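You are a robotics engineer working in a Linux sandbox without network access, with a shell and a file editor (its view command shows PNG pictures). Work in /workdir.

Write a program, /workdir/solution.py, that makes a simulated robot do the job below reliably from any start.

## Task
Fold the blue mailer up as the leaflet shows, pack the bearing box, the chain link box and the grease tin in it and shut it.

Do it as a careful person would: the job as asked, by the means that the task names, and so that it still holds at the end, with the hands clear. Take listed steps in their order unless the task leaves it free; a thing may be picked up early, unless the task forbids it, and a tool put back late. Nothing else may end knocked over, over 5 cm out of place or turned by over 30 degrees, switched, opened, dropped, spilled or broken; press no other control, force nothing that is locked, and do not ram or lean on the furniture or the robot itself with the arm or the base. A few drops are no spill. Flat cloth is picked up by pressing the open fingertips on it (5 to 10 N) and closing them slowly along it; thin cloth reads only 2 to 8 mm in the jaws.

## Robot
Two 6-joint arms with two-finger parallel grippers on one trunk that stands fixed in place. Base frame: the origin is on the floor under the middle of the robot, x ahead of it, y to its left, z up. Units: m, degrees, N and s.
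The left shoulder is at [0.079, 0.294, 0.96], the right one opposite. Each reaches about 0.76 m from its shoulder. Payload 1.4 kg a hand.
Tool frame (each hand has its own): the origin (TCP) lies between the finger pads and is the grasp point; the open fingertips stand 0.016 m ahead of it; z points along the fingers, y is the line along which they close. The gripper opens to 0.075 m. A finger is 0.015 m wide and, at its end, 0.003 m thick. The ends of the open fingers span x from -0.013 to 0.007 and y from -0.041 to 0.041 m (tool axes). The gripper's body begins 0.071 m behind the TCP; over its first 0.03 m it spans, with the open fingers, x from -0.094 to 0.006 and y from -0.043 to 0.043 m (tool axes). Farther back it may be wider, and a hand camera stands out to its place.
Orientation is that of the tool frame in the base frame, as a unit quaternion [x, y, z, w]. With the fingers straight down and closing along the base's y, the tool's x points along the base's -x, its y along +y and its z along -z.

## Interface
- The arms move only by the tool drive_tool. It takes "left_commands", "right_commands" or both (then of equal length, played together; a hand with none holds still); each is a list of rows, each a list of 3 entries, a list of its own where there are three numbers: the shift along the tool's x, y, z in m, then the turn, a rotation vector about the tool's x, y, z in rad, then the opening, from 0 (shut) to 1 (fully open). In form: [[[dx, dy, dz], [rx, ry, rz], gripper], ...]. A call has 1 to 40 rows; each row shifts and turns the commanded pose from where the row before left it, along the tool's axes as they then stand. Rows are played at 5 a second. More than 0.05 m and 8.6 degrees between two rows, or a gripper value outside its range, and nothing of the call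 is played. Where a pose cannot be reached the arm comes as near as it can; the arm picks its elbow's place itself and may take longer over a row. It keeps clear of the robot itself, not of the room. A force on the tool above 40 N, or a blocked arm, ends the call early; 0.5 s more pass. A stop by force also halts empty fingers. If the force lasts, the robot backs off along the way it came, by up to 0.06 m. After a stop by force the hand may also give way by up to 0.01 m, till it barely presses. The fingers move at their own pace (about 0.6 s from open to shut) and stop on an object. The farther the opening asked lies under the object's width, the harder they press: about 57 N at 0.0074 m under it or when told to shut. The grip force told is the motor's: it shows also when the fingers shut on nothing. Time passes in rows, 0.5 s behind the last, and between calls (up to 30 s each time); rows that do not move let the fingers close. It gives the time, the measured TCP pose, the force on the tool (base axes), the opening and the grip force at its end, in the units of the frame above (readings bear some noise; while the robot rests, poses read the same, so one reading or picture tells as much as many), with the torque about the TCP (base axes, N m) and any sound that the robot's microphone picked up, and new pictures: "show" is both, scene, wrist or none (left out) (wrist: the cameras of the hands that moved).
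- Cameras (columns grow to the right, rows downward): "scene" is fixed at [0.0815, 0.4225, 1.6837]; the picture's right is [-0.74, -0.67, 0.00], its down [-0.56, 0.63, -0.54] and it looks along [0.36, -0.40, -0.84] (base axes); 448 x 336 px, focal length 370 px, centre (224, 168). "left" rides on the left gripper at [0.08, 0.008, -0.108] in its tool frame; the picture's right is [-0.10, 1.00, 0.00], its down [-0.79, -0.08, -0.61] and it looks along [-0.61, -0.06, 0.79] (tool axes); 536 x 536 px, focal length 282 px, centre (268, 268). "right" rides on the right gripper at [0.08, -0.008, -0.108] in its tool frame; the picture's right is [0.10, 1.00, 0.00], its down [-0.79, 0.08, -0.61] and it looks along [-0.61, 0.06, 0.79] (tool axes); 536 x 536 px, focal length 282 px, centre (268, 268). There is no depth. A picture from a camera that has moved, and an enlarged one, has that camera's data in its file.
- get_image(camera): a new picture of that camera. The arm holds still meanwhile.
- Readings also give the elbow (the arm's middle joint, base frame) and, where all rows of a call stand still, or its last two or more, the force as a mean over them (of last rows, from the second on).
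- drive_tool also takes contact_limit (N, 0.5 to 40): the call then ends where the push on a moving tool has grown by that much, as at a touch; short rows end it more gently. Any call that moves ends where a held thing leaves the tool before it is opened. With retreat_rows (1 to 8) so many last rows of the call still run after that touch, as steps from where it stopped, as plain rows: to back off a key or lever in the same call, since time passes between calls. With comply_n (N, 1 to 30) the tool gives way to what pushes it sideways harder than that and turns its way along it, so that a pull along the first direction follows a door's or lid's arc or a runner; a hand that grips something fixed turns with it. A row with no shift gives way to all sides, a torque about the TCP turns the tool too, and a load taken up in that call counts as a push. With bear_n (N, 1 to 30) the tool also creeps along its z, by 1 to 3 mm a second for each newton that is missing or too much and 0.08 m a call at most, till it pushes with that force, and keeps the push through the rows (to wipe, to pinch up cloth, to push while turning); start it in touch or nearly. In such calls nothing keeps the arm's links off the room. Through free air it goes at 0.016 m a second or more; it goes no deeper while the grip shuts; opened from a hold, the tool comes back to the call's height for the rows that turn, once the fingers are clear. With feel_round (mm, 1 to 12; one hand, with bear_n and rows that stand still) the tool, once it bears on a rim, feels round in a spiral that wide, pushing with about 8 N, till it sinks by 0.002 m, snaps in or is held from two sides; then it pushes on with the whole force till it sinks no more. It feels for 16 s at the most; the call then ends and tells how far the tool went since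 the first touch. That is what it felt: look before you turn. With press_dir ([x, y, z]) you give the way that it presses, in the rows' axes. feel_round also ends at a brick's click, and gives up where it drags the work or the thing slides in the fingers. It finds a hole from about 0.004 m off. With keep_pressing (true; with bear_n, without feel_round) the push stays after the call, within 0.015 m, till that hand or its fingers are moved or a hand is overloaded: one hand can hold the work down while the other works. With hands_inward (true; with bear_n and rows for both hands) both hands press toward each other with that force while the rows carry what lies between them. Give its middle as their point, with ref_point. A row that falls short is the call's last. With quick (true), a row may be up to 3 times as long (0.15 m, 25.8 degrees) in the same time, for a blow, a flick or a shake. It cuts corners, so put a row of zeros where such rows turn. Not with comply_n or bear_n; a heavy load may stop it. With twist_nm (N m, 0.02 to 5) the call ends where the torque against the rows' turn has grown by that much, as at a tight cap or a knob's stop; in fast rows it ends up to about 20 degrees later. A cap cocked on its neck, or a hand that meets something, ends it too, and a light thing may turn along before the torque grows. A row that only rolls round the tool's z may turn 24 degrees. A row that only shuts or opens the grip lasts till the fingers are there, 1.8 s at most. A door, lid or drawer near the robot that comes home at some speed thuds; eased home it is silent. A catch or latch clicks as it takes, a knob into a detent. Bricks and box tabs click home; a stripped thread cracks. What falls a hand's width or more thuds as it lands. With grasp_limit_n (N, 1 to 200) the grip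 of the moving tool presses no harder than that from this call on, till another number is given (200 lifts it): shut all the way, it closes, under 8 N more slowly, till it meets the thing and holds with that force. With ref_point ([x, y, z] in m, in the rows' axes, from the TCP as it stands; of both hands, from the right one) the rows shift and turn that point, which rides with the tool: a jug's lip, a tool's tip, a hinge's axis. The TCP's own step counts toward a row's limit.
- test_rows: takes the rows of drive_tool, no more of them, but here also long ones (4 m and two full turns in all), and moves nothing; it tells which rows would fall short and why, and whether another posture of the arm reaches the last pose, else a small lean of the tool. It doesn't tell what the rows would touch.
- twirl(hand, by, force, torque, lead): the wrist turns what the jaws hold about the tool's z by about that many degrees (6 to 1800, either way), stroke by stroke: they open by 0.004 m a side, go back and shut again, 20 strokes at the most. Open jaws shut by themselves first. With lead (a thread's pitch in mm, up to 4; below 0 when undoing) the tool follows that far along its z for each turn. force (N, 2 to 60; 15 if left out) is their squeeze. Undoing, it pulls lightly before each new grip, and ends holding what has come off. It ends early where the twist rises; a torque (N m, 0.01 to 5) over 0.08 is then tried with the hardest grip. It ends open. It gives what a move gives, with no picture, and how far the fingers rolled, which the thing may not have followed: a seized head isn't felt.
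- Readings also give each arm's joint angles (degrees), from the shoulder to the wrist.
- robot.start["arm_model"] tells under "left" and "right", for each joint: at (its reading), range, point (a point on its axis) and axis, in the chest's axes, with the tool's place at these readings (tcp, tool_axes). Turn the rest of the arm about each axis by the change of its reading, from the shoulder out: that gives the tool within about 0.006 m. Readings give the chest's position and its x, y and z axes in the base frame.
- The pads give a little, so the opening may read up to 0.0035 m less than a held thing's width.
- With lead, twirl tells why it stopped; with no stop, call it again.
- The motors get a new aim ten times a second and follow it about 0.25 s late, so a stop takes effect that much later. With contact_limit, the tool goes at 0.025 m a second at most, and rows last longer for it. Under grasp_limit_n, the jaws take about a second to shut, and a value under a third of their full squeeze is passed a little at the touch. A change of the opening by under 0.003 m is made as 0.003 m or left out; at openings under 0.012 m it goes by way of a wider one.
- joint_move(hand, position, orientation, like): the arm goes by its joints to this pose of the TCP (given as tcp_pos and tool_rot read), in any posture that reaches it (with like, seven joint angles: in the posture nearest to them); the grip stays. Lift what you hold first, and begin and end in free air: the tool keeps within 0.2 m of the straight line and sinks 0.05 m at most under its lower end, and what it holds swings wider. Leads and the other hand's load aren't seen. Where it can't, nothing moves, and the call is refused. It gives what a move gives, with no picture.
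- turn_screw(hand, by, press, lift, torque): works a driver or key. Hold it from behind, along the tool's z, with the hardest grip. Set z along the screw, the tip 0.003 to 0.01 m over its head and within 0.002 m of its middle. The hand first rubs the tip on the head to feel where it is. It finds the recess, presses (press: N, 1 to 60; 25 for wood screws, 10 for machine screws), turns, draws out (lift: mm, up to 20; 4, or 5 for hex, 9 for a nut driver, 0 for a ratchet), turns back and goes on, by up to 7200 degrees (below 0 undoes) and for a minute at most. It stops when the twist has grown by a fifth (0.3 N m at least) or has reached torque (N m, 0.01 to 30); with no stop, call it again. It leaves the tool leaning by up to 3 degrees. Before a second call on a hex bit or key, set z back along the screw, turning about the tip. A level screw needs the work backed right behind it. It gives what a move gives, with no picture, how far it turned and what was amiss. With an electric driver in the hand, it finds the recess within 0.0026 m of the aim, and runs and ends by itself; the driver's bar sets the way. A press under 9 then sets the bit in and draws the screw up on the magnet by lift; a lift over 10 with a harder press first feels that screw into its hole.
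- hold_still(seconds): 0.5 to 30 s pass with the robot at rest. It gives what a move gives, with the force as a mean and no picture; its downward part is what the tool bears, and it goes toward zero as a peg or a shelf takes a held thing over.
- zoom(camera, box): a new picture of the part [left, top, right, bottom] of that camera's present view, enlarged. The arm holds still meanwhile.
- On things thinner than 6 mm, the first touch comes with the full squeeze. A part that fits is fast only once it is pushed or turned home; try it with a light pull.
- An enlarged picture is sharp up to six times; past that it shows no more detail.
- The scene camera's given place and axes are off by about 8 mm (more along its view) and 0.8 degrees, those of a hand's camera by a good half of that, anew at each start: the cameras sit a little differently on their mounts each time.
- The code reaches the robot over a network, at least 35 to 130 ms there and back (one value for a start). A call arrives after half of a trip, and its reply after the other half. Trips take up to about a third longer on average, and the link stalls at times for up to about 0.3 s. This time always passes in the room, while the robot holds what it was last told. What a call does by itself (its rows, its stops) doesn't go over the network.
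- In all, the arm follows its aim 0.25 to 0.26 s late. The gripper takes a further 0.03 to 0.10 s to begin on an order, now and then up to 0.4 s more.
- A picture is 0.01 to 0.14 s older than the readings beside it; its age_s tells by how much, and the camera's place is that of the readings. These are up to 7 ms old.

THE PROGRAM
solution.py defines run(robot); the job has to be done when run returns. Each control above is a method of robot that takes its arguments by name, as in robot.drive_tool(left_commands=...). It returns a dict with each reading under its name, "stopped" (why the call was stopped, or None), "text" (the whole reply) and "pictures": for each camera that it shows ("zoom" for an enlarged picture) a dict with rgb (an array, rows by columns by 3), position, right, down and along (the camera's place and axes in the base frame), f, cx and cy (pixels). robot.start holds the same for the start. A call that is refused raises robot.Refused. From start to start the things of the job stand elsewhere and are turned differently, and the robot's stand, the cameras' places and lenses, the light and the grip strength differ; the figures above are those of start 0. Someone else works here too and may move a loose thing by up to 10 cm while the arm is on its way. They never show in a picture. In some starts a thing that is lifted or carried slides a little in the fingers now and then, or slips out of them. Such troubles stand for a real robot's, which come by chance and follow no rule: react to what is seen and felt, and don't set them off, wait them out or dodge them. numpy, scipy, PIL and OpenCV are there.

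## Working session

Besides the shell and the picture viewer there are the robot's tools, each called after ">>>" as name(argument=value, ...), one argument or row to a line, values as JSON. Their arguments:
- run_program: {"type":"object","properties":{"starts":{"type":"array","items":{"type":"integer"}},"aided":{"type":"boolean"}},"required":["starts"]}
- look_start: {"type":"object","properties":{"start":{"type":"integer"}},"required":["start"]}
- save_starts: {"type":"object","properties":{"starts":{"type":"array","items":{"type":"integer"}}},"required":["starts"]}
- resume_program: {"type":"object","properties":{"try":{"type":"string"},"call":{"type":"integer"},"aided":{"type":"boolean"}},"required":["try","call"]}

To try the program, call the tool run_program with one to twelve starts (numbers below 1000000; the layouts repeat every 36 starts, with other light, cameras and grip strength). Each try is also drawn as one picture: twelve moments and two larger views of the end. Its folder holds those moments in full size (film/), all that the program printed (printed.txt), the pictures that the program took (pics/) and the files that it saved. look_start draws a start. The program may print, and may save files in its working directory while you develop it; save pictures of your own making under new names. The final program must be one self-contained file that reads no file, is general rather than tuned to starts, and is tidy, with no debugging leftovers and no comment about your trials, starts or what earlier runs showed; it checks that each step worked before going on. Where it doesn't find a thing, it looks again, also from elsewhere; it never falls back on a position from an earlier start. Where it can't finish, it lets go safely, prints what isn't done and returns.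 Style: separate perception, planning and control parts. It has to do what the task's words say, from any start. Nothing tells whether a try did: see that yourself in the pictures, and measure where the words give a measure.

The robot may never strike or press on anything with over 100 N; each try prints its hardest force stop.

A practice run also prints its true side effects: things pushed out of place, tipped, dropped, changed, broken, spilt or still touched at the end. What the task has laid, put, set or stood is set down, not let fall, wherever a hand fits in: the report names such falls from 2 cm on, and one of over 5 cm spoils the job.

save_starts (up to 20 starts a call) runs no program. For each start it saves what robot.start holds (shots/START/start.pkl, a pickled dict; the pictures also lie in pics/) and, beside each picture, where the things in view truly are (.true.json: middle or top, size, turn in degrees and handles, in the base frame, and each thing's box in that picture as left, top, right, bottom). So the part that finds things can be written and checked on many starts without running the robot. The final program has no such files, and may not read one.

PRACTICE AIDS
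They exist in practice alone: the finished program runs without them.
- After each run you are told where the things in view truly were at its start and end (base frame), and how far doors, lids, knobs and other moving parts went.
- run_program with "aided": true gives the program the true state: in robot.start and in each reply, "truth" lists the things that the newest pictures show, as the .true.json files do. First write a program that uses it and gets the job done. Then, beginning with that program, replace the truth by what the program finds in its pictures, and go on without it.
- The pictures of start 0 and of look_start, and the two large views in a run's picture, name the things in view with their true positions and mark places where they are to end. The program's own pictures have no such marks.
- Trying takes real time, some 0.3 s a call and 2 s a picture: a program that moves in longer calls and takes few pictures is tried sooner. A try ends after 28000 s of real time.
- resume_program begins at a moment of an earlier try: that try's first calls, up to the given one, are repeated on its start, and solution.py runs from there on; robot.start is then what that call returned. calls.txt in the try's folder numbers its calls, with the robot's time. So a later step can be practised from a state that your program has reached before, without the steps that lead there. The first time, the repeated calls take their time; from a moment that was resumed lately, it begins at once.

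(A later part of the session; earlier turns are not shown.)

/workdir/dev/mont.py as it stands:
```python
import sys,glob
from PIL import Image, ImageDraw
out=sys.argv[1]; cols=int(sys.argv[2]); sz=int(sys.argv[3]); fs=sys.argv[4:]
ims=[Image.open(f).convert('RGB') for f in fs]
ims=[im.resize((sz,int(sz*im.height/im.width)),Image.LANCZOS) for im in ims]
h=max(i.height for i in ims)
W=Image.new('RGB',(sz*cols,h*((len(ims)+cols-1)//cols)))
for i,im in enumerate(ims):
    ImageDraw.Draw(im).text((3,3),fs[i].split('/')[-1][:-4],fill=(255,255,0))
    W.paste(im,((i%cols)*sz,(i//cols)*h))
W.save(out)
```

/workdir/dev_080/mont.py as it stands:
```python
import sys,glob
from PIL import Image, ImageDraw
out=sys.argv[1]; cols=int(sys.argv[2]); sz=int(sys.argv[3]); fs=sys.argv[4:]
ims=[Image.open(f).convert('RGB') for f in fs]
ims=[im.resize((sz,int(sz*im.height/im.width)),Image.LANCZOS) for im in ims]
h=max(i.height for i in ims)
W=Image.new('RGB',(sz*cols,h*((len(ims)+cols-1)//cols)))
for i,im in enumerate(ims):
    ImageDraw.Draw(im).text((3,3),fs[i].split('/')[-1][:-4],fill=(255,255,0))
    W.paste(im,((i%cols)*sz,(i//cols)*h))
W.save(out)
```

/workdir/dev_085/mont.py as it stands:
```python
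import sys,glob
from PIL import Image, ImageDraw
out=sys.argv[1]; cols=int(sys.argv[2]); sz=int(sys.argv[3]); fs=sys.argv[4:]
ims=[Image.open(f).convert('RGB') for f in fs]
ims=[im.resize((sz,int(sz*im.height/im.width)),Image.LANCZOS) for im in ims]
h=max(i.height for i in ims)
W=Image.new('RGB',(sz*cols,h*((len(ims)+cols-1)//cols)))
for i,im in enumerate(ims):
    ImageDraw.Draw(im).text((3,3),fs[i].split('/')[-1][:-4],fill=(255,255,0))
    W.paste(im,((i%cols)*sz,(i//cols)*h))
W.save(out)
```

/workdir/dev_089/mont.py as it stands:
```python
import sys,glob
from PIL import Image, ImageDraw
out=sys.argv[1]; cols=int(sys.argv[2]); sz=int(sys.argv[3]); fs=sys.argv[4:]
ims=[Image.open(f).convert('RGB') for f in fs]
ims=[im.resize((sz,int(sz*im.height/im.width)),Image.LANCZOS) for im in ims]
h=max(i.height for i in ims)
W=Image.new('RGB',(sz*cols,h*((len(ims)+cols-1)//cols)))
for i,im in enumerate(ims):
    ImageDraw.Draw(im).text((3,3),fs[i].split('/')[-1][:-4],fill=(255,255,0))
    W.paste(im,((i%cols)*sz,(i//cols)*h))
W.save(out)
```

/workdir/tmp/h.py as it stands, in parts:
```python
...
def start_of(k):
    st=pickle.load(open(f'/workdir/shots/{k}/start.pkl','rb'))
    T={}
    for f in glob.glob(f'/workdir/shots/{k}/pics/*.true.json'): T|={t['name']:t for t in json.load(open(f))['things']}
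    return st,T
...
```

```bash
cd /workdir && cat dev/x_dev.py dev/z1.py dev/st.sh; cat tmp/dry.py tmp/q5.py
```

```text
# ---- development only ----
import pickle, time, os, sys, types, traceback
np.set_printoptions(precision=4, suppress=True, linewidth=200)
def log(*a):
    open('log.txt','a').write(' '.join(str(x) for x in a)+'\n')
class Counted:
    def __init__(s,robot,n=0): s._r=robot; s.n=n; s.start=robot.start; s.Refused=robot.Refused; s.T={}; s.t=0; s._up(robot.start); s.A=true_angles(s); s.M=None; s.S={}
    def _up(s,r):
        s.t=r.get('time_s',s.t)
        if r.get('truth'): s.T=s.T|{t['name'].replace('blue mailer ',''):t for t in r['truth']}
    def __getattr__(s,k):
        if k.startswith('_'): raise AttributeError(k)
        f=getattr(s._r,k)
        def g(**kw):
            try: r=f(**kw)
            except s.Refused as e: log('   REFUSED',k,str(e)[:200]); raise
            finally: s.n+=1
            s._up(r)
            A=true_angles(s); ch=[f"{short(n)}={v:.0f}" for n,v in sorted(A.items()) if abs(v-s.A.get(n,v))>2.5]
            s.A|={n:v for n,v in A.items() if abs(v-s.A.get(n,999))>2.5}
            m=s.T.get('blue mailer')
            if m and (s.M is None or np.abs((np.r_[m['centre'],m['yaw']/400,m['tilt']/400]-s.M)).max()>.0035):
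                s.M=np.r_[m['centre'],m['yaw']/400,m['tilt']/400]; ch.append(f"M={m['centre']} {m['yaw']+90:.0f} t{m['tilt']:.0f}")
            for n,t in s.T.items():
                if 'centre' in t and 'now' not in t and n!='blue mailer' and np.abs(np.subtract(t['centre'],s.S.setdefault(n,t['centre']))).max()>.008:
                    s.S[n]=t['centre']; ch.append(f"{n}={t['centre']}")
            for h in HANDS:
                if np.linalg.norm(r.get(h+'_force',0))>30: ch.append(f"F{h[0]}={np.round(r[h+'_force']).astype(int)}")
            if ch: log(f'      #{s.n}',*ch)
            if r.get('heard'): log('   SOUND',s.n,r.get('heard'))
            if r.get('stopped'): log('   STOP',s.n,r['stopped'][:160]); open('stop%d.txt'%s.n,'w').write(r['text']+'\n'+str({k:(v if 'commands' not in k else len(v)) for k,v in kw.items()}))
            return r
        return g
TN={'front wall':'front','back wall':'back','lid':'lid','tuck flap':'tuck'}
for _s in ('left','right'):
    for _a,_b in (('front ear','ear_front'),('back ear','ear_back'),('outer wall','outer'),('wall top','top'),('inner wall','inner'),('lid wing','wing')): TN[_s+' '+_a]=_b+'_'+_s
def short(n): return n.replace('_left','L').replace('_right','R').replace('ear_front','ef').replace('ear_back','eb')
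def true_angles(robot): return {TN.get(k,k):t['now'] for k,t in robot.T.items() if 'now' in t}
def show_args(d):
    f=lambda a:('z%s'%np.round(a[:,2],1) if a.ndim==2 else str(np.round(a,3))) if isinstance(a,np.ndarray) else str(round(a,3) if isinstance(a,float) else '%s..%s'%(a[0],np.round(a[-1])) if isinstance(a,tuple) and isinstance(a[0],tuple) else '' if isinstance(a,(list,Pose,dict)) else getattr(a,'name',a))
    return d.func.__name__[:-7]+' '+' '.join(map(f,d.args)).replace('  ',' ').replace('. ',' ')
def err(body,h):
    a=body.arms[h]; return f"err {np.round((a.pose().p-a.goal().p)*1e3).astype(int)} F {np.round(body.reply[h+'_force']).astype(int)}"
def _reg():
    m=types.ModuleType('<run_path>'); m.__dict__.update(globals()); sys.modules['<run_path>']=m
def dump(name,views,M,T,guess=None,spread=None):
    pickle.dump(([(dict(rgb=v.rgb,f=v.f,cx=v.centre[0],cy=v.centre[1]),v.pose.p,v.pose.R,v.blockers,v.slack) for v in views],M.pose.p,M.pose.R,M.angles,T,guess and (guess.pose.p,guess.pose.R,guess.angles),spread),open(name+'.pkl','wb'))
def save(name,job):
    _reg(); body=job.body; keep=body.robot,body.reply,job.left_to_do; n=body.robot.n
    body.robot=body.reply=None; job.left_to_do=len(job.left_to_do)
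    try: pickle.dump((job,n),open(name+'.pkl','wb'))
    finally: body.robot,body.reply,job.left_to_do=keep
def load(path,robot):
    _reg(); job,n=pickle.load(open('/workdir/runs/'+path+'.pkl','rb')); job.body.robot=Counted(robot,n); job.body.reply=robot.start
    job.left_to_do=job.steps()[-job.left_to_do:]
    if job.mailer: job.mailer=job.mailer.bent({})
    job.__dict__.setdefault('resting',None)
    job.spares={[s for s in SPARES if s.name==k.name][0]:v for k,v in job.spares.items()}
    job.tray={[s for s in SPARES if s.name==k.name][0]:v for k,v in job.tray.items()}
    JOB[:]=[job]
    return job
JOB=[]
def around(owner,name):
    def deco(f):
        plain=owner[name] if isinstance(owner,dict) else getattr(owner,name)
        def g(*a,**k): return f(plain,*a,**k)
        g.__name__=g.__qualname__=name
        if isinstance(owner,dict): owner[name]=g
        else: setattr(owner,name,g)
    return deco
@around(Worker,'__init__')
def _(plain,job,robot): plain(job,Counted(robot)); JOB[:]=[job]
@around(globals(),'choose_stroke')
def _(plain,model,mailer,designs,*a):
    t=time.process_time(); s=plain(model,mailer,designs,*a); h='L' if model.chain.points[0][1]>0 else 'R'
    if not QUIET or not s: log('plan',h,(show_args(s.design)+' m%.0f'%s.merit) if s else 'NONE '+(designs[0].func.__name__ if len(designs) else ''),'%.0fs'%(time.process_time()-t) if time.process_time()-t>4 else '')
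    return s
@around(globals(),'track_mailer')
def _(plain,views,guess,spread,*a):
    seen=plain(views,guess,spread,*a); r=JOB[0].body.robot; M=seen.mailer; T=true_angles(r); un=seen.unsure(spread)
    off=[n for n in spread if abs(T.get(n,M.angles[n])-M.angles[n])>2.5]
    log(f"  see#{r.n}",np.round(M.pose.p[:2],3),'%.0f'%heading(M.pose.R[:,0]),'s%.2f/%d'%(seen.share(),len(seen.shown)),*[f"{short(n)}={M.angles[n]:.0f}"+(f"({T[n]:.0f})" if n in off else '') for n in spread if spread[n]>3 or n in off],[short(n) for n in un] or '')
    if un or off or not T: dump(f'see{r.n:03d}',views,M,r.T,guess,spread)
    return seen
@around(globals(),'search_mailer')
def _(plain,views,guess):
    m=plain(views,guess); log('  SEARCH',np.round(m.pose.p[:2],3),'%.0f'%heading(m.pose.R[:,0])); return m
@around(globals(),'find_spare')
def _(plain,view,s):
    f=plain(view,s); job=JOB[0]; r=job.body.robot; t=r.T.get(s.name)
    log(f'  spare#{r.n}',s.name[:2]+(' -' if f is None else f" {np.round(f.p[:2],3)}"+(f" d{np.round((f.p[:2]-t['centre'][:2])*1e3)} {wrap(heading(f.R[:,0])-t['yaw'],180)*s.faces:.0f}" if t else '')))
    dump(f'spa{r.n:03d}',[view],job.mailer,r.T); return f
@around(Calibration,'is_sound')
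def _(plain,c):
    log('  misfits',np.round(c.misfits,1).tolist(),'tips',list(c.tips),np.round(c.blank.p[:2],3),'%.0f'%heading(c.blank.R[:,0])); return plain(c)
@around(Job,'attempt')
def _(plain,job,step):
    k=len(job.steps())-len(job.left_to_do); save('s%02d'%k,job)
    log('STAGE s%02d'%k,job.left_to_do[0][0],'#%d'%job.body.robot.n,'t%.0f'%job.body.robot.t)
    if k>=STOP_AT[0]: raise SystemExit
    return plain(job,step)
STOP_AT=[99]
@around(JobFailed,'__init__')
def _(plain,e,*a):
    plain(e,*a); log('FAIL',str(a[0])[:200],[f.name for f in traceback.extract_stack()[-9:-2] if f.name not in ('g','_')])
for _n in ('drag','slide'):
    @around(Worker,_n)
    def _(plain,job,strokes,goal,_n=_n): log(_n,np.round(goal.p[:2],3),'%.0f'%heading(goal.R[:,0]),*[show_args(s.design)+' m%.0f'%s.merit for s in strokes.values()]); return plain(job,strokes,goal)
@around(Worker,'plan_move')
def _(plain,*a):
    QUIET.append(1)
    try: return plain(*a)
    finally: QUIET.pop()
QUIET=[]
@around(Worker,'free_hands')
def _(plain,job): log('free_hands #%d'%job.body.robot.n); return plain(job)
def guarded(f):
    def run(robot):
        try: f(robot); log('END #%d'%JOB[0].body.robot.n,'t%.0f'%JOB[0].body.robot.t)
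        except SystemExit: pass
        except Exception as e: log("EXC",repr(e)[:600],[(f.name,f.lineno) for f in traceback.extract_tb(e.__traceback__) if f.name not in ('g','_')][2:])
    return run
run=guarded(run)
def resume(path,stop=99,before=None):
    STOP_AT[0]=stop
    def go(robot):
        job=load(path,robot)
        if before: before(job)
        job.work()
        for hand in HANDS: job.park(hand)
    return guarded(go)
def auto(paths,stop=99,before=None):
    def go(robot):
        _reg(); q=np.r_[joint_reading(robot.start,'left'),joint_reading(robot.start,'right')]
        def miss(p):
            j,n=pickle.load(open('/workdir/runs/'+p+'.pkl','rb')); return np.abs(np.r_[j.arms['left'].q,j.arms['right'].q]-q).max()
        p=min(paths,key=miss); log('RESUME',p,round(miss(p),4))
        resume(p,stop(p) if callable(stop) else stop,before)(robot)
    return go
def chunked(n):
    plain=Body.move
    def move(self,hand,steps,**k):
        if not any(s.bends for s in steps): return plain(self,hand,steps,**k)
        for i in range(0,len(steps),n):
            plain(self,hand,steps[i:i+n],**k); b=steps[i:i+n][-1].bends or {}
            log('     >',*[f"{short(a)}={v:.0f}" for a,v in b.items()],err(self,hand),'| T',*[f"{short(a)}={true_angles(self.robot).get(a,-99):.1f}" for a in b])
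    Body.move=move
LOGGED=[]
@around(Worker,'play')
def _(plain,job,hand,stroke,*parts):
    kind=stroke.design.func.__name__ if stroke.design else 'shut_stroke' if 'lid' in stroke.handled else ''
    if kind not in ('roll_stroke','seat_stroke','tuck_in_stroke','shut_stroke','tuck_bend_stroke'): return plain(job,hand,stroke,*parts)
    for name in parts or stroke.parts:
        steps=stroke.parts[name]
        n=7 if (kind,name) in (('roll_stroke','sweep'),('tuck_in_stroke','work')) else 99
        for i in range(0,len(steps),n):
            s=copy(stroke); s.parts={name:steps[i:i+n]}; plain(job,hand,s,name); T=true_angles(job.body.robot); sd=side_of(hand)
            keys=[sided(k,sd) for k in ('outer','top','inner')]+['front','back'] if kind[:4] in 'rollseat' else ['lid','tuck','wing_left','wing_right','back']
            if name not in ('ease','relax','approach','release'): log('     >',kind[:6],name,[round(v) for v in (steps[i:i+n][-1].bends or {}).values()],err(job.body,hand),'| T',*['%.0f'%T.get(k,-99) for k in keys])
Job.TRIES=3
# usage: st.sh run start fromstage [lines] [width]
cd /workdir; echo "== $2"; sed -n "/STAGE $3/,\$p" runs/$1_start$2/log.txt | sed "s/np.float64//g; s/; the commanded pose is now the measured one//; s/(the readings are from after the stop)//; s/, '_play'//; s/, 'follow'//; s/'//g" | grep -v '^   STOP\|^  *SOUND.*thud$' | head -${4:-60} | cut -c1-${5:-140}
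from h import *
def _call(body,control,**k):
    body.robot.n+=1
    if control=='drive_tool': body.robot.t+=.2*len(k.get('left_commands') or k['right_commands'])+.6
    for a in body.arms.values():
        a.q=a.aim.copy()
        c=lib.body_clearance(a.chain,a.command,a.gap)
        if c<-.002: lib.log('BODY',a.hand,round(c,3))
    return dict(stopped=None,text='')
def make_dry():
    Body._call=_call; Body.settle=lambda *a,**k:None; Arm.learn_lag=lambda *a:None; Arm.pose=Arm.goal
    def observe(job,*a,**k):
        job.rivals=[]; A=job.mailer.angles; r=job.chance.uniform
        b={n:r(76,80) for n in ('front','back') if A['ear_'+n+'_left']>58 and 83<A[n]!=87 and not job.locked and A['outer_right']<20}
        b|={n:r(40,47) for n in ('outer_left','outer_right') if A[n]==44}|{n:r(4,7) for n in ('inner_left','inner_right') if 3.5<A[n]<3.9}
        job.mailer=job.mailer.bent(b)
    Worker.observe=observe; Worker.glance=lambda *a,**k:None; Body.look=lambda b,h:h; lib.save=lambda *a:None
    for n in ('drag','slide'):
        @around(Worker,n)
        def _(plain,job,strokes,goal): plain(job,strokes,goal); r=job.chance.uniform(-1,1,3); job.mailer=job.mailer.placed(Pose(job.mailer.pose.p+[.004*r[0],.004*r[1],0],turn(EZ,1.5*r[2])@job.mailer.pose.R))
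    Job.holds=lambda job,s:True; Job.TRIES=1
    lib.find_spare=lambda v,s:lib.JOB[0].true[s]
    @around(Job,'roll_side')
    def _(plain,job,side): plain(job,side); job.body.clicks=2
    @around(Job,'lay_in')
    def _(plain,job,stroke):
        r=plain(job,stroke); s=stroke.design.args[0]; job.true[s]=job.mailer.pose@Pose(s.slot,turn(EZ,stroke.design.args[-1])); return r
REAL=np.r_[np.radians([.15,.2,.4,2.2,1.4,1.8,.15,.15,.1]),.005,.003,.003,np.zeros(18)]
def fresh(k,seed=0,jitter=0,scale=.8):
    st,T=start_of(k); job=Job(Fake(st)); rng=np.random.default_rng(1000*k+seed)
    for a in job.arms.values(): a.model.errors=ArmModel.PRIOR+REAL*np.clip(rng.normal(size=30),-2,2); a.aim=a.q=a.command=PARKED.copy()
    m=T['blue mailer']; d=rng.uniform(-1,1,2)*jitter
    job.mailer=Mailer(bench_place(m['centre'][0]+d[0],m['centre'][1]+d[1],m['yaw']+90))
    job.true={s:Pose([*T[s.name]['centre'][:2],SPARE_LEVEL],turn(EZ,T[s.name]['yaw'])) for s in SPARES if s.name in T}
    job.left_to_do.pop(0); return job
def why(job,hand,design,others=np.zeros((0,4)),thr=14,room=ROOM):
    model=job.arms[hand].model; s=design(job.mailer); q=None; gap=0; bends={}; out=[]
    for part,steps in s.parts.items():
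      for k,st in enumerate(steps):
        if not st.fits: out.append(f'{part}{k}:unfit')
        q2=find_posture(model,st.pose,q)
        if q2 is None:
            qq,miss=model.solve(st.pose,q if q is not None else np.r_[0,.6,1.5,1,1.5,0]); out.append(f'{part}{k}:IK{np.degrees(qq).round().astype(int).tolist()}'); q=qq; continue
        q=q2; gap=gap if st.gap is None else st.gap; bends=st.bends or bends
        S=arm_spheres(model,q,gap); B=job.mailer.bent(bends); n=len(HAND_SPHERES)
        best=min(((cKDTree(B.panels[nm]@p.cloud).query(S[FINGER_END:,:3])[0]-.0015-S[FINGER_END:,3]).min(),nm,int((cKDTree(B.panels[nm]@p.cloud).query(S[FINGER_END:,:3])[0]-S[FINGER_END:,3]).argmin())+FINGER_END) for nm,p in PANELS.items() if nm not in s.handled)
        nm=lambda i:str((HAND_SPHERES[i,:3]*1e3).round().astype(int).tolist()).replace(' ','') if i<n else f'link{i-n}'
        rc=room.clearance(S); rc[:FINGER_END]=3*rc[:FINGER_END]+.012
        lim=np.degrees(np.minimum(q-model.chain.limits[:,0],model.chain.limits[:,1]-q)); lim[2]=(np.degrees(q[2])-22)/1.5
        oc=sphere_distances(S,others)-Space.ARM_MARGIN
        c=[(best[0]*1e3+6,best[1]+nm(best[2])),(rc.min()*1e3+6,'room'+nm(rc.argmin())),(lim.min(),f'j{lim.argmin()}'),(body_clearance(model.chain,q+model.chain.lead(q,st.force),gap)*1e3,'body'),(oc.min()*1e3+6,'arm'+nm(oc.argmin()))]
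        out+=[f'{part}{k}:{w}={v:.0f}' for v,w in c if v<thr]
    seen=set(); out=[o for o in out if not (o.split(':')[1] in seen or seen.add(o.split(':')[1]))]
    print(show_args(design),'|',' '.join(out))
def upto(k,stage,seed=0,quiet=True):
    import os
    f=f'/workdir/tmp/st/{k}_{seed}_{stage}.pkl'
    if os.path.exists(f):
        job=pickle.load(open(f,'rb')); job.body.robot=Counted(Fake({})); job.left_to_do=job.steps()[stage:]; lib.JOB[:]=[job]
        for d in ('spares','tray','true'): setattr(job,d,{[s for s in SPARES if s.name==x.name][0]:v for x,v in getattr(job,d).items()})
        return job
    job=fresh(k,seed); lib.log=(lambda *a:None) if quiet else print; lib.STOP_AT[0]=stage
    try: job.work()
    except SystemExit: pass
    lib.log=print; lib.STOP_AT[0]=99
    r,l=job.body.robot,job.left_to_do; job.body.robot=job.left_to_do=None; os.makedirs('/workdir/tmp/st',exist_ok=True); pickle.dump(job,open(f,'wb')); job.body.robot,job.left_to_do=r,l
    return job
from dry import *
make_dry()
job=fresh(int(sys.argv[1])); lib.log=print; lib.STOP_AT[0]=int(sys.argv[2])
try: job.work()
except (SystemExit,JobFailed): pass
```

```bash
cd /workdir && sh dev/st.sh 093 27 s09 50 170; sh dev/st.sh 093 29 s09 62 170
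```

```text
== 27
STAGE s09 roll in the right side wall #322 t875
plan L draw back 1 31 -1 m16 
plan R press right [-0.008 -0.04  0  ] (28, 0, 0) m8 
plan R press right [-0.008 -0.025 0  ] (28, -25, -45) m16 
      #324 outerR=40
  see#326 [0.377 0.235] -3 s0.93/273 
  see#331 [0.375 0.237] -3 s0.89/141 
      #333 ebL=90
      #334 back=87
      #335 ebL=85
  see#338 [0.374 0.238] -3 s0.76/245 back=87 ebL=84 
  see#338 [0.374 0.238] -3 s0.76/243 back=87 ebL=84 
plan R draw front -1 23 -1 m14 
plan L press left [0  0.055 0  ] (40, -25, 0) m2 
plan L press left [0  0.04 0 ] (28, -25, 45) m13 
  see#340 [0.374 0.237] -3 s0.85/140 
  see#345 [0.375 0.236] -3 s0.80/227 
      #348 front=92
  see#352 [0.374 0.238] -3 s0.89/243 front=92 efR=88 
  see#352 [0.374 0.238] -3 s0.88/244 front=92 efR=88 
plan R roll -1 -0.018 23 -1 m10 
  see#355 [0.373 0.239] -3 s0.71/271 
      #358 ebR=90 innerR=11 outerR=90 topR=16
     > roll_s sweep [90, 15, 88] err [-1  1  1] F [-3 -6  2] | T 90 16 11 92 87
      #359 topR=62
     > roll_s sweep [90, 45, 88] err [ 9 -3  1] F [ 1 -1  1] | T 90 62 12 92 87
      #360 innerR=14 topR=69
     > roll_s sweep [90, 45, 88] err [ 5 -3  3] F [-1 -4  3] | T 90 69 14 92 87
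      #361 innerR=22
     > roll_s lower [90, 75, 88] err [-1  0 37] F [-4 -9 14] | T 90 71 22 92 87
FAIL the inner wall would not go down [run, work, attempt, close_side, roll_side]
free_hands #361
      #363 innerR=14 topR=58
      #366 topR=65
      #367 ebR=87 M=[0.374, 0.244, 0.741] -4 t0
  see#370 [0.373 0.242] -4 s0.92/232 front=92 back=86 ebL=85 efL=87 ebR=77(87) efR=77(88) outerR=53(88) innerR=52(16) [ebR, efR, outerR, innerR]
  see#370 [0.373 0.242] -4 s0.92/232 front=92 back=86 ebL=85 efL=87 ebR=87 efR=88 outerR=90 innerR=75(16) [ebR, efR, outerR, innerR]
  see#370 [0.373 0.242] -4 s0.92/232 front=92 back=86 ebL=85 efL=87 ebR=77(87) efR=77(88) outerR=53(88) innerR=52(16) [ebR, efR, outerR, innerR]
      #371 innerR=10 outerR=51 topR=40
  see#372 [0.374 0.241] -4 s0.92/384 front=92 back=85 ebL=85 efL=87 ebR=77(87) efR=77(88) outerR=50 innerR=29(10) [ebR, efR]
  see#372 [0.373 0.239] -4 s0.83/396 front=92 back=85 ebL=85 efL=87 ebR=89 efR=86 outerR=88(51) innerR=75(10) [ebR, efR, outerR, innerR]
  see#372 [0.374 0.241] -4 s0.92/384 front=92 back=85 ebL=85 efL=87 ebR=77(87) efR=79(88) outerR=50 innerR=26(10) [ebR, efR]
  see#372 [0.374 0.241] -4 s0.92/384 front=92 back=85 ebL=85 efL=87 ebR=72(87) efR=78(88) outerR=50 innerR=26(10) 
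  see#374 [0.374 0.242] -4 s0.95/675 front=92 back=85 ebL=85 efL=88 ebR=74(87) efR=80(88) outerR=50 innerR=25(10) 
  see#374 [0.373 0.24 ] -4 s0.84/646 front=92 back=85 ebL=85 efL=87 ebR=84(87) efR=90 outerR=66(51) innerR=60(10) [ebR, efR, outerR, innerR]
  see#374 [0.374 0.242] -4 s0.95/673 front=92 back=85 ebL=85 efL=88 ebR=74(87) efR=80(88) outerR=51 innerR=25(10) 
  see#374 [0.374 0.242] -4 s0.95/671 front=92 back=85 ebL=85 efL=88 ebR=82(87) efR=80(88) outerR=51 innerR=25(10) [ebR]
plan R roll -1 -0.01 26 -1 m9 
plan L press left [-0.008 0.04  0  ] (50, -50, 0) m1 
plan L press left [-0.008 0.055 0  ] (28, -25, 45) m8 11s
== 29
STAGE s09 roll in the right side wall #309 t855
plan L draw back 1 31 -1 m16 
plan R press right [-0.008 -0.04  0  ] (28, 0, 0) m6 
plan R press right [-0.008 -0.025 0  ] (28, -25, -45) m16 
      #311 outerR=37
  see#313 [0.381 0.237] -4 s0.85/278 innerR=7(1) 
  see#319 [0.382 0.237] -4 s0.89/165 innerR=7(1) 
      #321 ebL=90
      #322 back=88
      #323 ebL=85
  see#326 [0.382 0.237] -4 s0.82/263 back=87 ebL=84 innerR=7(1) 
  see#326 [0.382 0.237] -4 s0.72/278 back=78(87) ebL=84 innerR=7(1) [back]
plan R draw front -1 27 -1 m15 
plan L press left [0  0.055 0  ] (28, -25, 0) m3 
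plan L press left [0  0.04 0 ] (28, -25, 45) m14 
  see#330 [0.382 0.238] -4 s0.88/194 innerR=8(1) 
  see#334 [0.382 0.237] -4 s0.77/241 innerR=7(1) 
  see#341 [0.382 0.238] -5 s0.77/272 front=85 efR=88 innerR=7(1) 
  see#341 [0.382 0.238] -5 s0.77/273 front=85 efR=88 innerR=7(1) 
plan R roll -1 -0.018 26 -1 m10 
  see#344 [0.38 0.24] -4 s0.84/294 innerR=7(1) 
      #346 innerR=9 outerR=90 topR=27
     > roll_s sweep [90, 15, 88] err [1 4 0] F [-2 -5  1] | T 90 27 9 84 87
      #347 ebR=93 efR=92 topR=71
     > roll_s sweep [90, 45, 88] err [ 9 -2 -3] F [ 1  0 -1] | T 90 71 10 84 87
      #348 topR=84
     > roll_s sweep [90, 45, 88] err [ 4 -2 -3] F [-2 -4  3] | T 90 84 9 84 87
      #349 ebR=90 front=86 innerR=44 topR=98
     > roll_s lower [90, 75, 88] err [ 5 -2  3] F [-1 -6  4] | T 90 98 44 86 87
      #350 innerR=111 topR=69
     > roll_s pinch [] err [ 3 -3 -4] F [ 2  4 -1] | T 90 69 111 86 86
      #352 innerR=100 topR=80
   SOUND 352 click, click
     > roll_s iron [] err [ 2 -4 -1] F [-2 -2 19] | T 90 80 100 87 87
     > roll_s leave [90, 90, 88] err [ 5  0 -5] F [-2 -3 -1] | T 90 80 99 88 88
  see#356 [0.381 0.239] -5 s0.84/233 ebL=84 efL=87 [ebL, efL]
STAGE s10 roll in the left side wall #356 t978
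plan L roll 1 -0.022 20 -1 m15 
plan R clasp outer_right 0.022 26 -1 m9 
  see#358 [0.381 0.238] -4 s0.90/130 
  see#363 [0.382 0.236] -5 s0.89/292 
      #365 ebL=90 efL=90 innerL=13 outerL=90 topL=22
     > roll_s sweep [90, 15, 88] err [-1 -4  0] F [1 2 3] | T 90 22 13 88 88
      #366 innerL=9 topL=66
     > roll_s sweep [90, 45, 88] err [6 2 1] F [2 2 1] | T 90 66 9 88 88
      #367 topL=80
     > roll_s sweep [90, 45, 88] err [3 1 1] F [2 2 0] | T 90 80 10 88 88
      #368 innerL=45 topL=100
     > roll_s lower [90, 75, 88] err [2 1 1] F [0 1 4] | T 90 100 45 88 88
      #369 innerL=88 topL=80
     > roll_s pinch [] err [ 2 -2  2] F [-2  2  3] | T 90 80 88 88 88
      #371 innerL=98 topL=74
     > roll_s iron [] err [ 1 -3 -1] F [ 1  1 18] | T 89 74 98 88 88
      #372 innerL=104 topL=71
      #373 topL=78
     > roll_s leave [90, 90, 88] err [-2 -1 -1] F [ 0  1 -2] | T 90 78 102 88 88
  see#375 [0.383 0.236] -4 s0.83/254 front=87 back=87 ebL=84(90) outerL=90 innerL=90(101) [innerL]
  see#375 [0.383 0.238] -5 s0.59/277 front=87 back=87 ebL=77(90) efL=77(90) outerL=54(90) innerL=57(101) [outerL, innerL]
  see#377 [0.382 0.236] -4 s0.86/427 front=87 back=87 ebL=84(90) outerL=90 innerL=91(101) 
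  see#377 [0.382 0.237] -4 s0.66/454 front=87 back=87 ebL=77(90) efL=77(90) outerL=55(90) innerL=57(101) [outerL, innerL]
  see#377 [0.382 0.236] -4 s0.86/427 front=87 back=87 ebL=84(90) outerL=90 innerL=91(101) 
plan L seat 1 -0.005 26 0 -1 m24 
```

```bash
cd /workdir && cat dev/a_base.py | sed -n 1,122p; sed -n 1,110p dev/b_model.py
```

```text
"""Fold the blue roll-end mailer, pack the three spares into it and shut it."""
import re
from contextlib import suppress
from copy import copy
from functools import cache, partial
from itertools import product

import cv2
import numpy as np
from scipy.ndimage import map_coordinates
from scipy.optimize import minimize
from scipy.spatial import ConvexHull, cKDTree
from scipy.spatial.transform import Rotation

HANDS = ("left", "right")
MM = 1e-3
EX, EY, EZ = np.eye(3)
FULL_GAP = 0.075
BENCH = 0.74
NO_SPHERES = np.zeros((0, 4))


def other(hand):
    return HANDS[1 - HANDS.index(hand)]


def side_of(hand):
    return 1 - 2 * HANDS.index(hand)


class JobFailed(Exception):
    """A step could not be done."""


# =============================================================================
# Geometry
# =============================================================================

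def unit(v):
    v = np.asarray(v, float)
    return v / np.linalg.norm(v)


def skew(v):
    return np.array([[0, -v[2], v[1]], [v[2], 0, -v[0]], [-v[1], v[0], 0.0]])


def exp_rot(v):
    angle = np.linalg.norm(v)
    if angle < 1e-12:
        return np.eye(3)
    k = skew(np.asarray(v) / angle)
    return np.eye(3) + np.sin(angle) * k + (1 - np.cos(angle)) * k @ k


def log_rot(m):
    v = np.array([m[2, 1] - m[1, 2], m[0, 2] - m[2, 0], m[1, 0] - m[0, 1]]) / 2
    sine, cosine = np.linalg.norm(v), (np.trace(m) - 1) / 2
    if cosine < -0.9:
        return Rotation.from_matrix(m).as_rotvec()
    return v if sine < 1e-12 else v * np.arctan2(sine, cosine) / sine


def turn(axis, degrees):
    return exp_rot(unit(axis) * np.radians(degrees))


def tool_axes(z, x):
    """Tool orientation with the fingers along z and the camera side toward x."""
    z = unit(z)
    x = unit(np.asarray(x, float) - z * np.dot(x, z))
    return np.column_stack([x, np.cross(z, x), z])


def wrap(degrees, period=360.0):
    return (degrees + period / 2) % period - period / 2


def heading(v):
    return np.degrees(np.arctan2(v[1], v[0]))


class Pose:
    """A rigid transform: position p and orientation R."""

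    def __init__(self, p=(0, 0, 0), R=None):
        self.p = np.array(p, float)
        self.R = np.eye(3) if R is None else np.array(R, float)

    def __matmul__(self, other):
        if isinstance(other, Pose):
            return Pose(self.p + self.R @ other.p, self.R @ other.R)
        return np.asarray(other, float) @ self.R.T + self.p

    def inverse(self):
        return Pose(-self.R.T @ self.p, self.R.T)

    def shifted(self, d):
        return Pose(self.p + d, self.R)

    def toward(self, other, share):
        return Pose(self.p + share * (other.p - self.p),
                    self.R @ exp_rot(share * log_rot(self.R.T @ other.R)))

    def gap(self, other):
        """Distance in m and angle in degrees to another pose."""
        return (np.linalg.norm(other.p - self.p),
                np.degrees(np.linalg.norm(log_rot(self.R.T @ other.R))))


def is_near(pose, goal, distance, angle):
    return bool(np.all(np.less(pose.gap(goal), (distance, angle))))


def about(point, axis, degrees):
    R = turn(axis, degrees)
    return Pose(point - R @ np.asarray(point, float), R)


DOWN = tool_axes(-EZ, -EX)


# =============================================================================
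# The mailer: its own frame has the origin on the middle of the floor's upper
# face, x toward the lid, y to the left and z up.
# =============================================================================

CARD = 0.003
HALF_DEPTH, HALF_WIDTH, WALL = 0.0564, 0.0933, 0.0628


def in_outline(outline, point):
    return cv2.pointPolygonTest((outline[:, :2] / MM).astype("f4"),
                                (float(point[0] / MM), float(point[1] / MM)), False) >= 0


def outline_samples(outline, spacing):
    """Points along an outline and the outward normals there."""
    for a, b in zip(outline, np.roll(outline, -1, 0)):
        length = np.linalg.norm(b - a)
        if length < 0.006:
            continue
        along = (b - a) / length
        normal = np.cross(along, EZ)
        if in_outline(outline, (a + b) / 2 + normal * 0.5 * MM):
            normal = -normal
        for s in np.linspace(0.002, length - 0.002, max(2, int(length / spacing))):
            yield a + along * s, normal


class Panel:
    """A flat piece of the blank, hinged to its parent; a positive angle folds it up."""

    def __init__(self, parent, hinge, axis, outline):
        self.parent = parent
        self.hinge = np.r_[np.array(hinge) * MM, -CARD / 2]
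        self.axis = np.r_[axis, 0.0]
        self.outline = np.c_[np.array(outline, float) * MM, np.zeros(len(outline))]
        hull = ConvexHull(self.outline[:, :2])
        self.side_middles = np.c_[hull.points[hull.simplices].mean(1), np.zeros(len(hull.simplices))]
        hull = hull.equations
        self.normals = np.vstack([EZ, -EZ, np.c_[hull[:, :2], np.zeros(len(hull))]])
        self.offsets = np.r_[0, CARD, -hull[:, 2]]
        low, high = self.outline.min(0), self.outline.max(0)
        grid = np.mgrid[low[0]:high[0]:0.006, low[1]:high[1]:0.006].reshape(2, -1).T
        self.cloud = np.array([np.r_[p, 0] for p in grid if self.covers(p)]
                              + [p for p, _ in outline_samples(self.outline, 0.005)]) - EZ * CARD / 2

    def covers(self, point):
        return in_outline(self.outline, point)


def _mirrored(points):
    return [(x, -y) for x, y in points]


def _both_sides(half):
    return half + _mirrored(half)[::-1]


def _blank():
    panels = {
        "floor": Panel(None, (0, 0), (1, 0), _both_sides([(-56.4, 93.3), (56.4, 93.3)])),
        "front": Panel("floor", (-56.4, 0), (0, 1), _both_sides(
            [(-108.6, 3), (-111, 8.5), (-119, 11.4), (-119, 90), (-56.4, 90)])),
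        "back": Panel("floor", (56.4, 0), (0, -1), _both_sides([(56.4, 90), (119.3, 90)])),
        "lid": Panel("back", (119.3, 0), (0, -1), _both_sides([(119.3, 82.3), (228.6, 82.3)])),
        "tuck": Panel("lid", (228.6, 0), (0, -1), _both_sides(
            [(228.6, 77.3), (265, 77.3), (273, 75.6), (280, 71), (284.4, 64), (286, 56)])),
    }
    ear = [(59.5, 89.9), (59.5, 138.3), (64, 142.4), (101, 142.4), (115.2, 117), (117, 89.9)]
    sides = [
        ("ear_back", "back", (88, 89.9), ear),
        ("ear_front", "front", (-88, 89.9), [(-x, y) for x, y in ear]),
        ("outer", "floor", (0, 93.3), [(-56.4, 93.3), (-57.8, 98), (-57.8, 156.3),
                                       (57.8, 156.3), (57.8, 98), (56.4, 93.3)]),
        ("top", "outer", (0, 156.3), [(-53.7, 156.3), (-53.7, 163), (53.7, 163), (53.7, 156.3)]),
        ("inner", "top", (0, 163), [(-53.7, 163), (-50.5, 223.8), (50.5, 223.8), (53.7, 163)]),
        ("wing", "lid", (174, 81.6), [(122, 81.6), (123, 89), (127, 99.3), (136, 112.7),
                                      (149.7, 124.5), (168.5, 135.9), (203.4, 135.9), (222, 81.6)]),
    ]
    for side in (1, -1):
        for name, parent, (x, y), outline in sides:
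            panels[sided(name, side)] = Panel(
                parent if parent in panels else sided(parent, side), (x, side * y), (side, 0),
                outline if side > 0 else _mirrored(outline))
    return panels


def sided(name, side):
    return name + ("_left" if side > 0 else "_right")


PANELS = _blank()
SLOTS = [np.array([(sx * x, sy * y, 0) for x, y in ((18, 84.6), (41.6, 84.6), (41.6, 89), (18, 89))]) * MM
         for sx in (1, -1) for sy in (1, -1)]


def crease_of(name):
    """The narrow top of a side wall bends as much as the inner wall does, so they share one angle."""
    return name.replace("top", "inner")


CREASES = [name for name in PANELS if name != "floor" and crease_of(name) == name]


def lineage(name):
    """The creases between the panel and the floor."""
    return [] if name == "floor" else [crease_of(name)] + lineage(PANELS[name].parent)


def carried_by(crease):
```

```bash
cd /workdir && cat dev/g_kpack.py dev/g_llid.py && cat > tmp/r1.py <<'E'
from h import *
for k in range(36):
    st,T=start_of(k)
    print(k,*[f"{n[:8]}{np.round(t['centre'][:2],2)}" for n,t in T.items() if ('leaf' in n or 'tray' in n or 'tin' in n or 'drum' in n) and 'centre' in t], np.round(st['right_tcp_pos'],2))
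E
cd tmp && python3 r1.py | cut -c1-150
```

```text
    # ---- packing ----

    def look_down(self, hand, x, y):
        """Looks at a place on the bench from above, and notes the spares that show."""
        posture = overhead_posture(self.arms[hand].model, hand, np.array([x, y, SPARE_LEVEL]), self.space(hand))
        if posture is None:
            return {}
        self.go(hand, posture, FULL_GAP)
        view = self.body.look(hand)
        seen = {spare: pose for spare in SPARES if (pose := find_spare(view, spare))}
        self.spares |= seen
        self.tray = {spare: pose.p for spare, pose in seen.items()} | self.tray
        return seen

    def search(self, spare):
        last = [self.spares[spare].p[:2]] if spare in self.spares else []
        for place in last + LOOKOUTS + [self.mailer.pose.p[:2]]:
            if spare in self.look_down("right", *place):
                return
        raise JobFailed(f"the {spare.name} is nowhere to be seen")

    def is_packed(self, spare):
        """Whether the spare lies in the mailer, clear of where the lid's flaps go."""
        corners = self.mailer.pose.inverse() @ self.spares[spare] @ spare.corners
        return bool(np.all(np.abs(corners[:, :2] - [0.003, 0]) < [0.054, 0.082]))

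    def holds(self, stroke):
        return abs(self.body.gap("right") - stroke.width + 0.001) < 0.005

    def plan_packing(self, spare):
        """A stroke that packs the spare; if the mailer must stand elsewhere for it, that is done instead."""
        designs, room = pack_designs(spare, self.spares[spare]), self.room(without=spare)
        for place, brushing in product([self.mailer.pose, *PACK_PLACES], ((), ("tuck",))):
            mailer = self.mailer.placed(place)
            space = Space(mailer.cloud(brushing), self.arms["left"].spheres(), room)
            stroke = choose_stroke(self.arms["right"].model, mailer, designs, lambda *_: space, 7)
            if stroke is not None and stroke.merit > 2.5:
                if place is self.mailer.pose:
                    return stroke
                self.place(place)
                self.let_go("right")
                return None
        raise JobFailed(f"there is no room to take the {spare.name}")

    def pick(self, spare, stroke):
        """Takes the spare up and returns the stroke as it was done; None if the spare has moved."""
        self.go("right", stroke.postures[0], stroke.steps()[0].gap, rest=3)
        self.body.move("right", stroke.parts["approach"], rest=4)
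        self.arms["right"].learn_lag()
        pose = find_spare(self.body.look("right"), spare)
        if pose is None or np.linalg.norm(pose.p - self.spares[spare].p) > 0.012:
            self.body.move("right", stroke.parts["lift"][1:])
            return None
        self.spares[spare] = Pose(pose.p, self.spares[spare].R)
        stroke = drawn_up(partial(pack_stroke, spare, self.spares[spare], *stroke.design.args[2:]), self.mailer)
        self.play("right", stroke, "grasp", "lift")
        return stroke

    def lay_in(self, stroke):
        """Carries what the right hand holds into the mailer; False if it is lost on the way."""
        arm = self.arms["right"]
        self.go("right", posture_for(arm.model, stroke.parts["carry"][0].pose), load=stroke.load)
        self.glance(HANDS, ("lid", "tuck"))
        if not self.holds(stroke):
            return False
        stroke = stroke.design(self.mailer)
        self.play("right", stroke, "lower")
        arm.learn_lag()
        self.play("right", stroke, "lay", "leave")
        return True

    def put_back(self, stroke):
        """Sets what the right hand holds down where it was taken from."""
        above, taken = stroke.parts["lift"][-1].pose, stroke.parts["grasp"][0].pose
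        self.body.withdraw("right", max(0, above.p[2] - self.arms["right"].pose().p[2]) * EZ, release=False)
        self.go("right", posture_for(self.arms["right"].model, above), load=stroke.load)
        self.body.move("right", [Step(taken.shifted(0.01 * EZ)), Step(taken, speed=0.012)]
                       + [Step(taken, gap=stroke.width + 0.01)] * 6 + [Step(above)])

    def pack(self, spare):
        for _ in range(7):
            self.search(spare)
            if self.is_packed(spare):
                return
            stroke = self.plan_packing(spare)
            stroke = stroke and self.pick(spare, stroke)
            try:
                if stroke and self.holds(stroke) and self.lay_in(stroke):
                    self.spares[spare] = self.mailer.pose @ Pose(spare.slot)
                    return
            except JobFailed:
                if self.holds(stroke) and self.arms["right"].gap < stroke.width:
                    self.put_back(stroke)
                raise
        raise JobFailed(f"the {spare.name} could not be packed")

    def pack_all(self):
        self.busy = "right", {}
        if not self.spares and not is_near(self.mailer.pose, PACK_PLACES[0], 0.01, 3):
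            self.place(PACK_PLACES[0])
        self.let_go("right")
        self.park("left")
        for spare in SPARES:
            if spare not in self.spares:
                self.search(spare)
        for _ in range(3):
            for spare in SPARES:
                if not self.is_packed(spare):
                    self.pack(spare)
            seen = self.look_down("right", *self.mailer.pose.p[:2])
            self.glance(["right"])
            for spare in set(SPARES) - set(seen):
                self.search(spare)
            if all(map(self.is_packed, SPARES)):
                self.spares = {}
                return
        raise JobFailed("the spares do not all lie in the mailer")

    # ---- the lid ----

    def bend_wing(self, side):
        wing, hand = sided("wing", side), HANDS[side < 0]
        for _ in range(4):
            if self.mailer.angles[wing] > 83:
                return
            groups = [partial(steered_designs, partial(push_stroke, wing, side * along, 0.041, 168, 0.028, early))
                      for early in (0.004, 0.008) for along in (0.005, 0.015)]
            stroke = self.set_up(LID_PLACE, hand, groups, partial(front_clasps, -side, force=12))
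            self.perform(hand, stroke, {"lid": 6, wing: 15})
        raise JobFailed(f"the {wing} would not bend")

    def set_up_lid(self, designs):
        return self.set_up(TUCK_PLACE, "right", [designs], steady_holds)

    def bend_tuck(self):
        for _ in range(4):
            if self.mailer.angles["tuck"] > 42:
                return
            self.perform("right", self.set_up_lid(tuck_bend_designs()), {"lid": 10, "tuck": 12})
        raise JobFailed("the tuck flap would not bend")

    def tuck_in(self):
        watch = {"lid": 12, "tuck": 12}
        stroke = self.begin("right", self.set_up_lid(lid_designs(tuck_in_stroke)), watch)
        self.play("right", stroke)
        self.rivals.append(self.mailer.bent({"lid": 54, "tuck": 60}))
        self.play("right", shut_stroke(*stroke.design.args, self.mailer), "work", "leave")
        self.observe(watch, mover="right")

    def shut_lid(self):
        for _ in range(5):
            if self.mailer.opening() < 4:
                return
            if self.mailer.opening() < 22 and self.mailer.angles["tuck"] > 80:
                self.perform("right", self.set_up_lid(lid_designs(shut_stroke)), {"lid": 8, "tuck": 5})
            else:
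                self.tuck_in()
        raise JobFailed("the lid would not stay shut")


def run(robot):
    job = Job(robot)
    try:
        job.work()
        for hand in HANDS:
            job.park(hand)
    except JobFailed as trouble:
        print(f"Stopped: {trouble}.")
        for name, _ in job.left_to_do:
            print("Not done:", name)
        with suppress(JobFailed):
            job.free_hands()
0 grease t[ 0.44 -0.22] [ 0.28 -0.44  1.02]
1 grease t[ 0.38 -0.32] spares t[ 0.4  -0.25] [ 0.32 -0.23  1.03]
2 grease t[ 0.57 -0.12] [ 0.28 -0.43  1.  ]
3 grease t[ 0.38 -0.18] [ 0.26 -0.46  0.96]
4 grease t[ 0.38 -0.28] spares t[ 0.34 -0.34] [ 0.28 -0.27  1.  ]
5 grease t[ 0.32 -0.26] spares t[ 0.39 -0.26] [ 0.31 -0.24  0.98]
6 grease t[ 0.41 -0.07] [ 0.29 -0.42  0.96]
7 grease t[ 0.42 -0.21] [ 0.28 -0.43  0.96]
8 grease t[ 0.42 -0.07] spares t[ 0.42 -0.14] mailer l[ 0.64 -0.16] [ 0.31 -0.11  0.97]
9 grease t[ 0.37 -0.36] spares t[ 0.41 -0.3 ] [ 0.28 -0.18  1.01]
10 grease t[ 0.46 -0.09] spares t[ 0.43 -0.15] [ 0.32 -0.09  0.97]
11 grease t[ 0.33 -0.12] spares t[ 0.4  -0.12] [ 0.27 -0.06  1.  ]
12 grease t[ 0.42 -0.08] spares t[ 0.43 -0.15] [ 0.28 -0.43  0.95]
13 grease t[ 0.42 -0.08] [ 0.28 -0.43  0.95]
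14 grease t[ 0.48 -0.24] spares t[ 0.47 -0.32] [ 0.31 -0.25  1.02]
15 grease t[ 0.51 -0.26] [ 0.23 -0.5   0.96]
16 grease t[ 0.36 -0.28] [ 0.25 -0.48  0.96]
17 grease t[ 0.49 -0.12] spares t[ 0.42 -0.16] [ 0.36 -0.17  0.95]
18 grease t[ 0.37 -0.3 ] spares t[ 0.38 -0.23] [ 0.3  -0.14  0.96]
19 grease t[ 0.28 -0.3 ] [ 0.28 -0.17  1.02]
20 grease t[ 0.48 -0.21] [ 0.23 -0.5   0.96]
21 grease t[ 0.37 -0.26] spares t[ 0.35 -0.19] [ 0.26 -0.08  1.  ]
22 grease t[ 0.38 -0.15] spares t[ 0.38 -0.22] [ 0.28 -0.18  1.02]
23 grease t[ 0.48 -0.11] spares t[ 0.44 -0.17] mailer l[ 0.67 -0.15] [ 0.31 -0.11  0.97]
24 grease t[ 0.37 -0.22] spares t[ 0.39 -0.15] [ 0.31 -0.11  0.97]
25 grease t[ 0.43 -0.04] [ 0.29 -0.42  0.99]
26 grease t[ 0.43 -0.13] spares t[ 0.45 -0.2 ] [ 0.31 -0.12  0.95]
27 grease t[ 0.43 -0.16] spares t[ 0.44 -0.23] [ 0.31 -0.13  1.  ]
28 grease t[ 0.49 -0.1 ] [ 0.27 -0.45  0.96]
29 grease t[ 0.5  -0.17] spares t[ 0.43 -0.17] [ 0.3  -0.14  1.  ]
30 grease t[ 0.41 -0.14] spares t[ 0.34 -0.14] mailer l[ 0.59 -0.22] [ 0.32 -0.1   0.97]
31 grease t[ 0.39 -0.26] spares t[ 0.39 -0.19] mailer l[ 0.62 -0.22] [ 0.31 -0.11  0.97]
32 grease t[ 0.51 -0.2 ] [ 0.23 -0.5   0.96]
33 grease t[ 0.32 -0.25] spares t[ 0.39 -0.27] [ 0.32 -0.23  0.98]
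34 grease t[ 0.51 -0.3 ] spares t[ 0.44 -0.29] [ 0.34 -0.2   0.95]
35 grease t[ 0.56 -0.27] spares t[ 0.49 -0.27] [ 0.27 -0.19  1.02]
```

```bash
cd /workdir && ls shots/30/pics | head; python3 dev/mont.py tmp/m.png 4 448 $(for k in 30 21 31 11 8 23 22 18; do echo shots/$k/pics/*scene.png; done)
```

```text
000_left.json
000_left.png
000_left.true.json
000_right.json
000_right.png
000_right.true.json
000_scene.json
000_scene.png
000_scene.true.json
```

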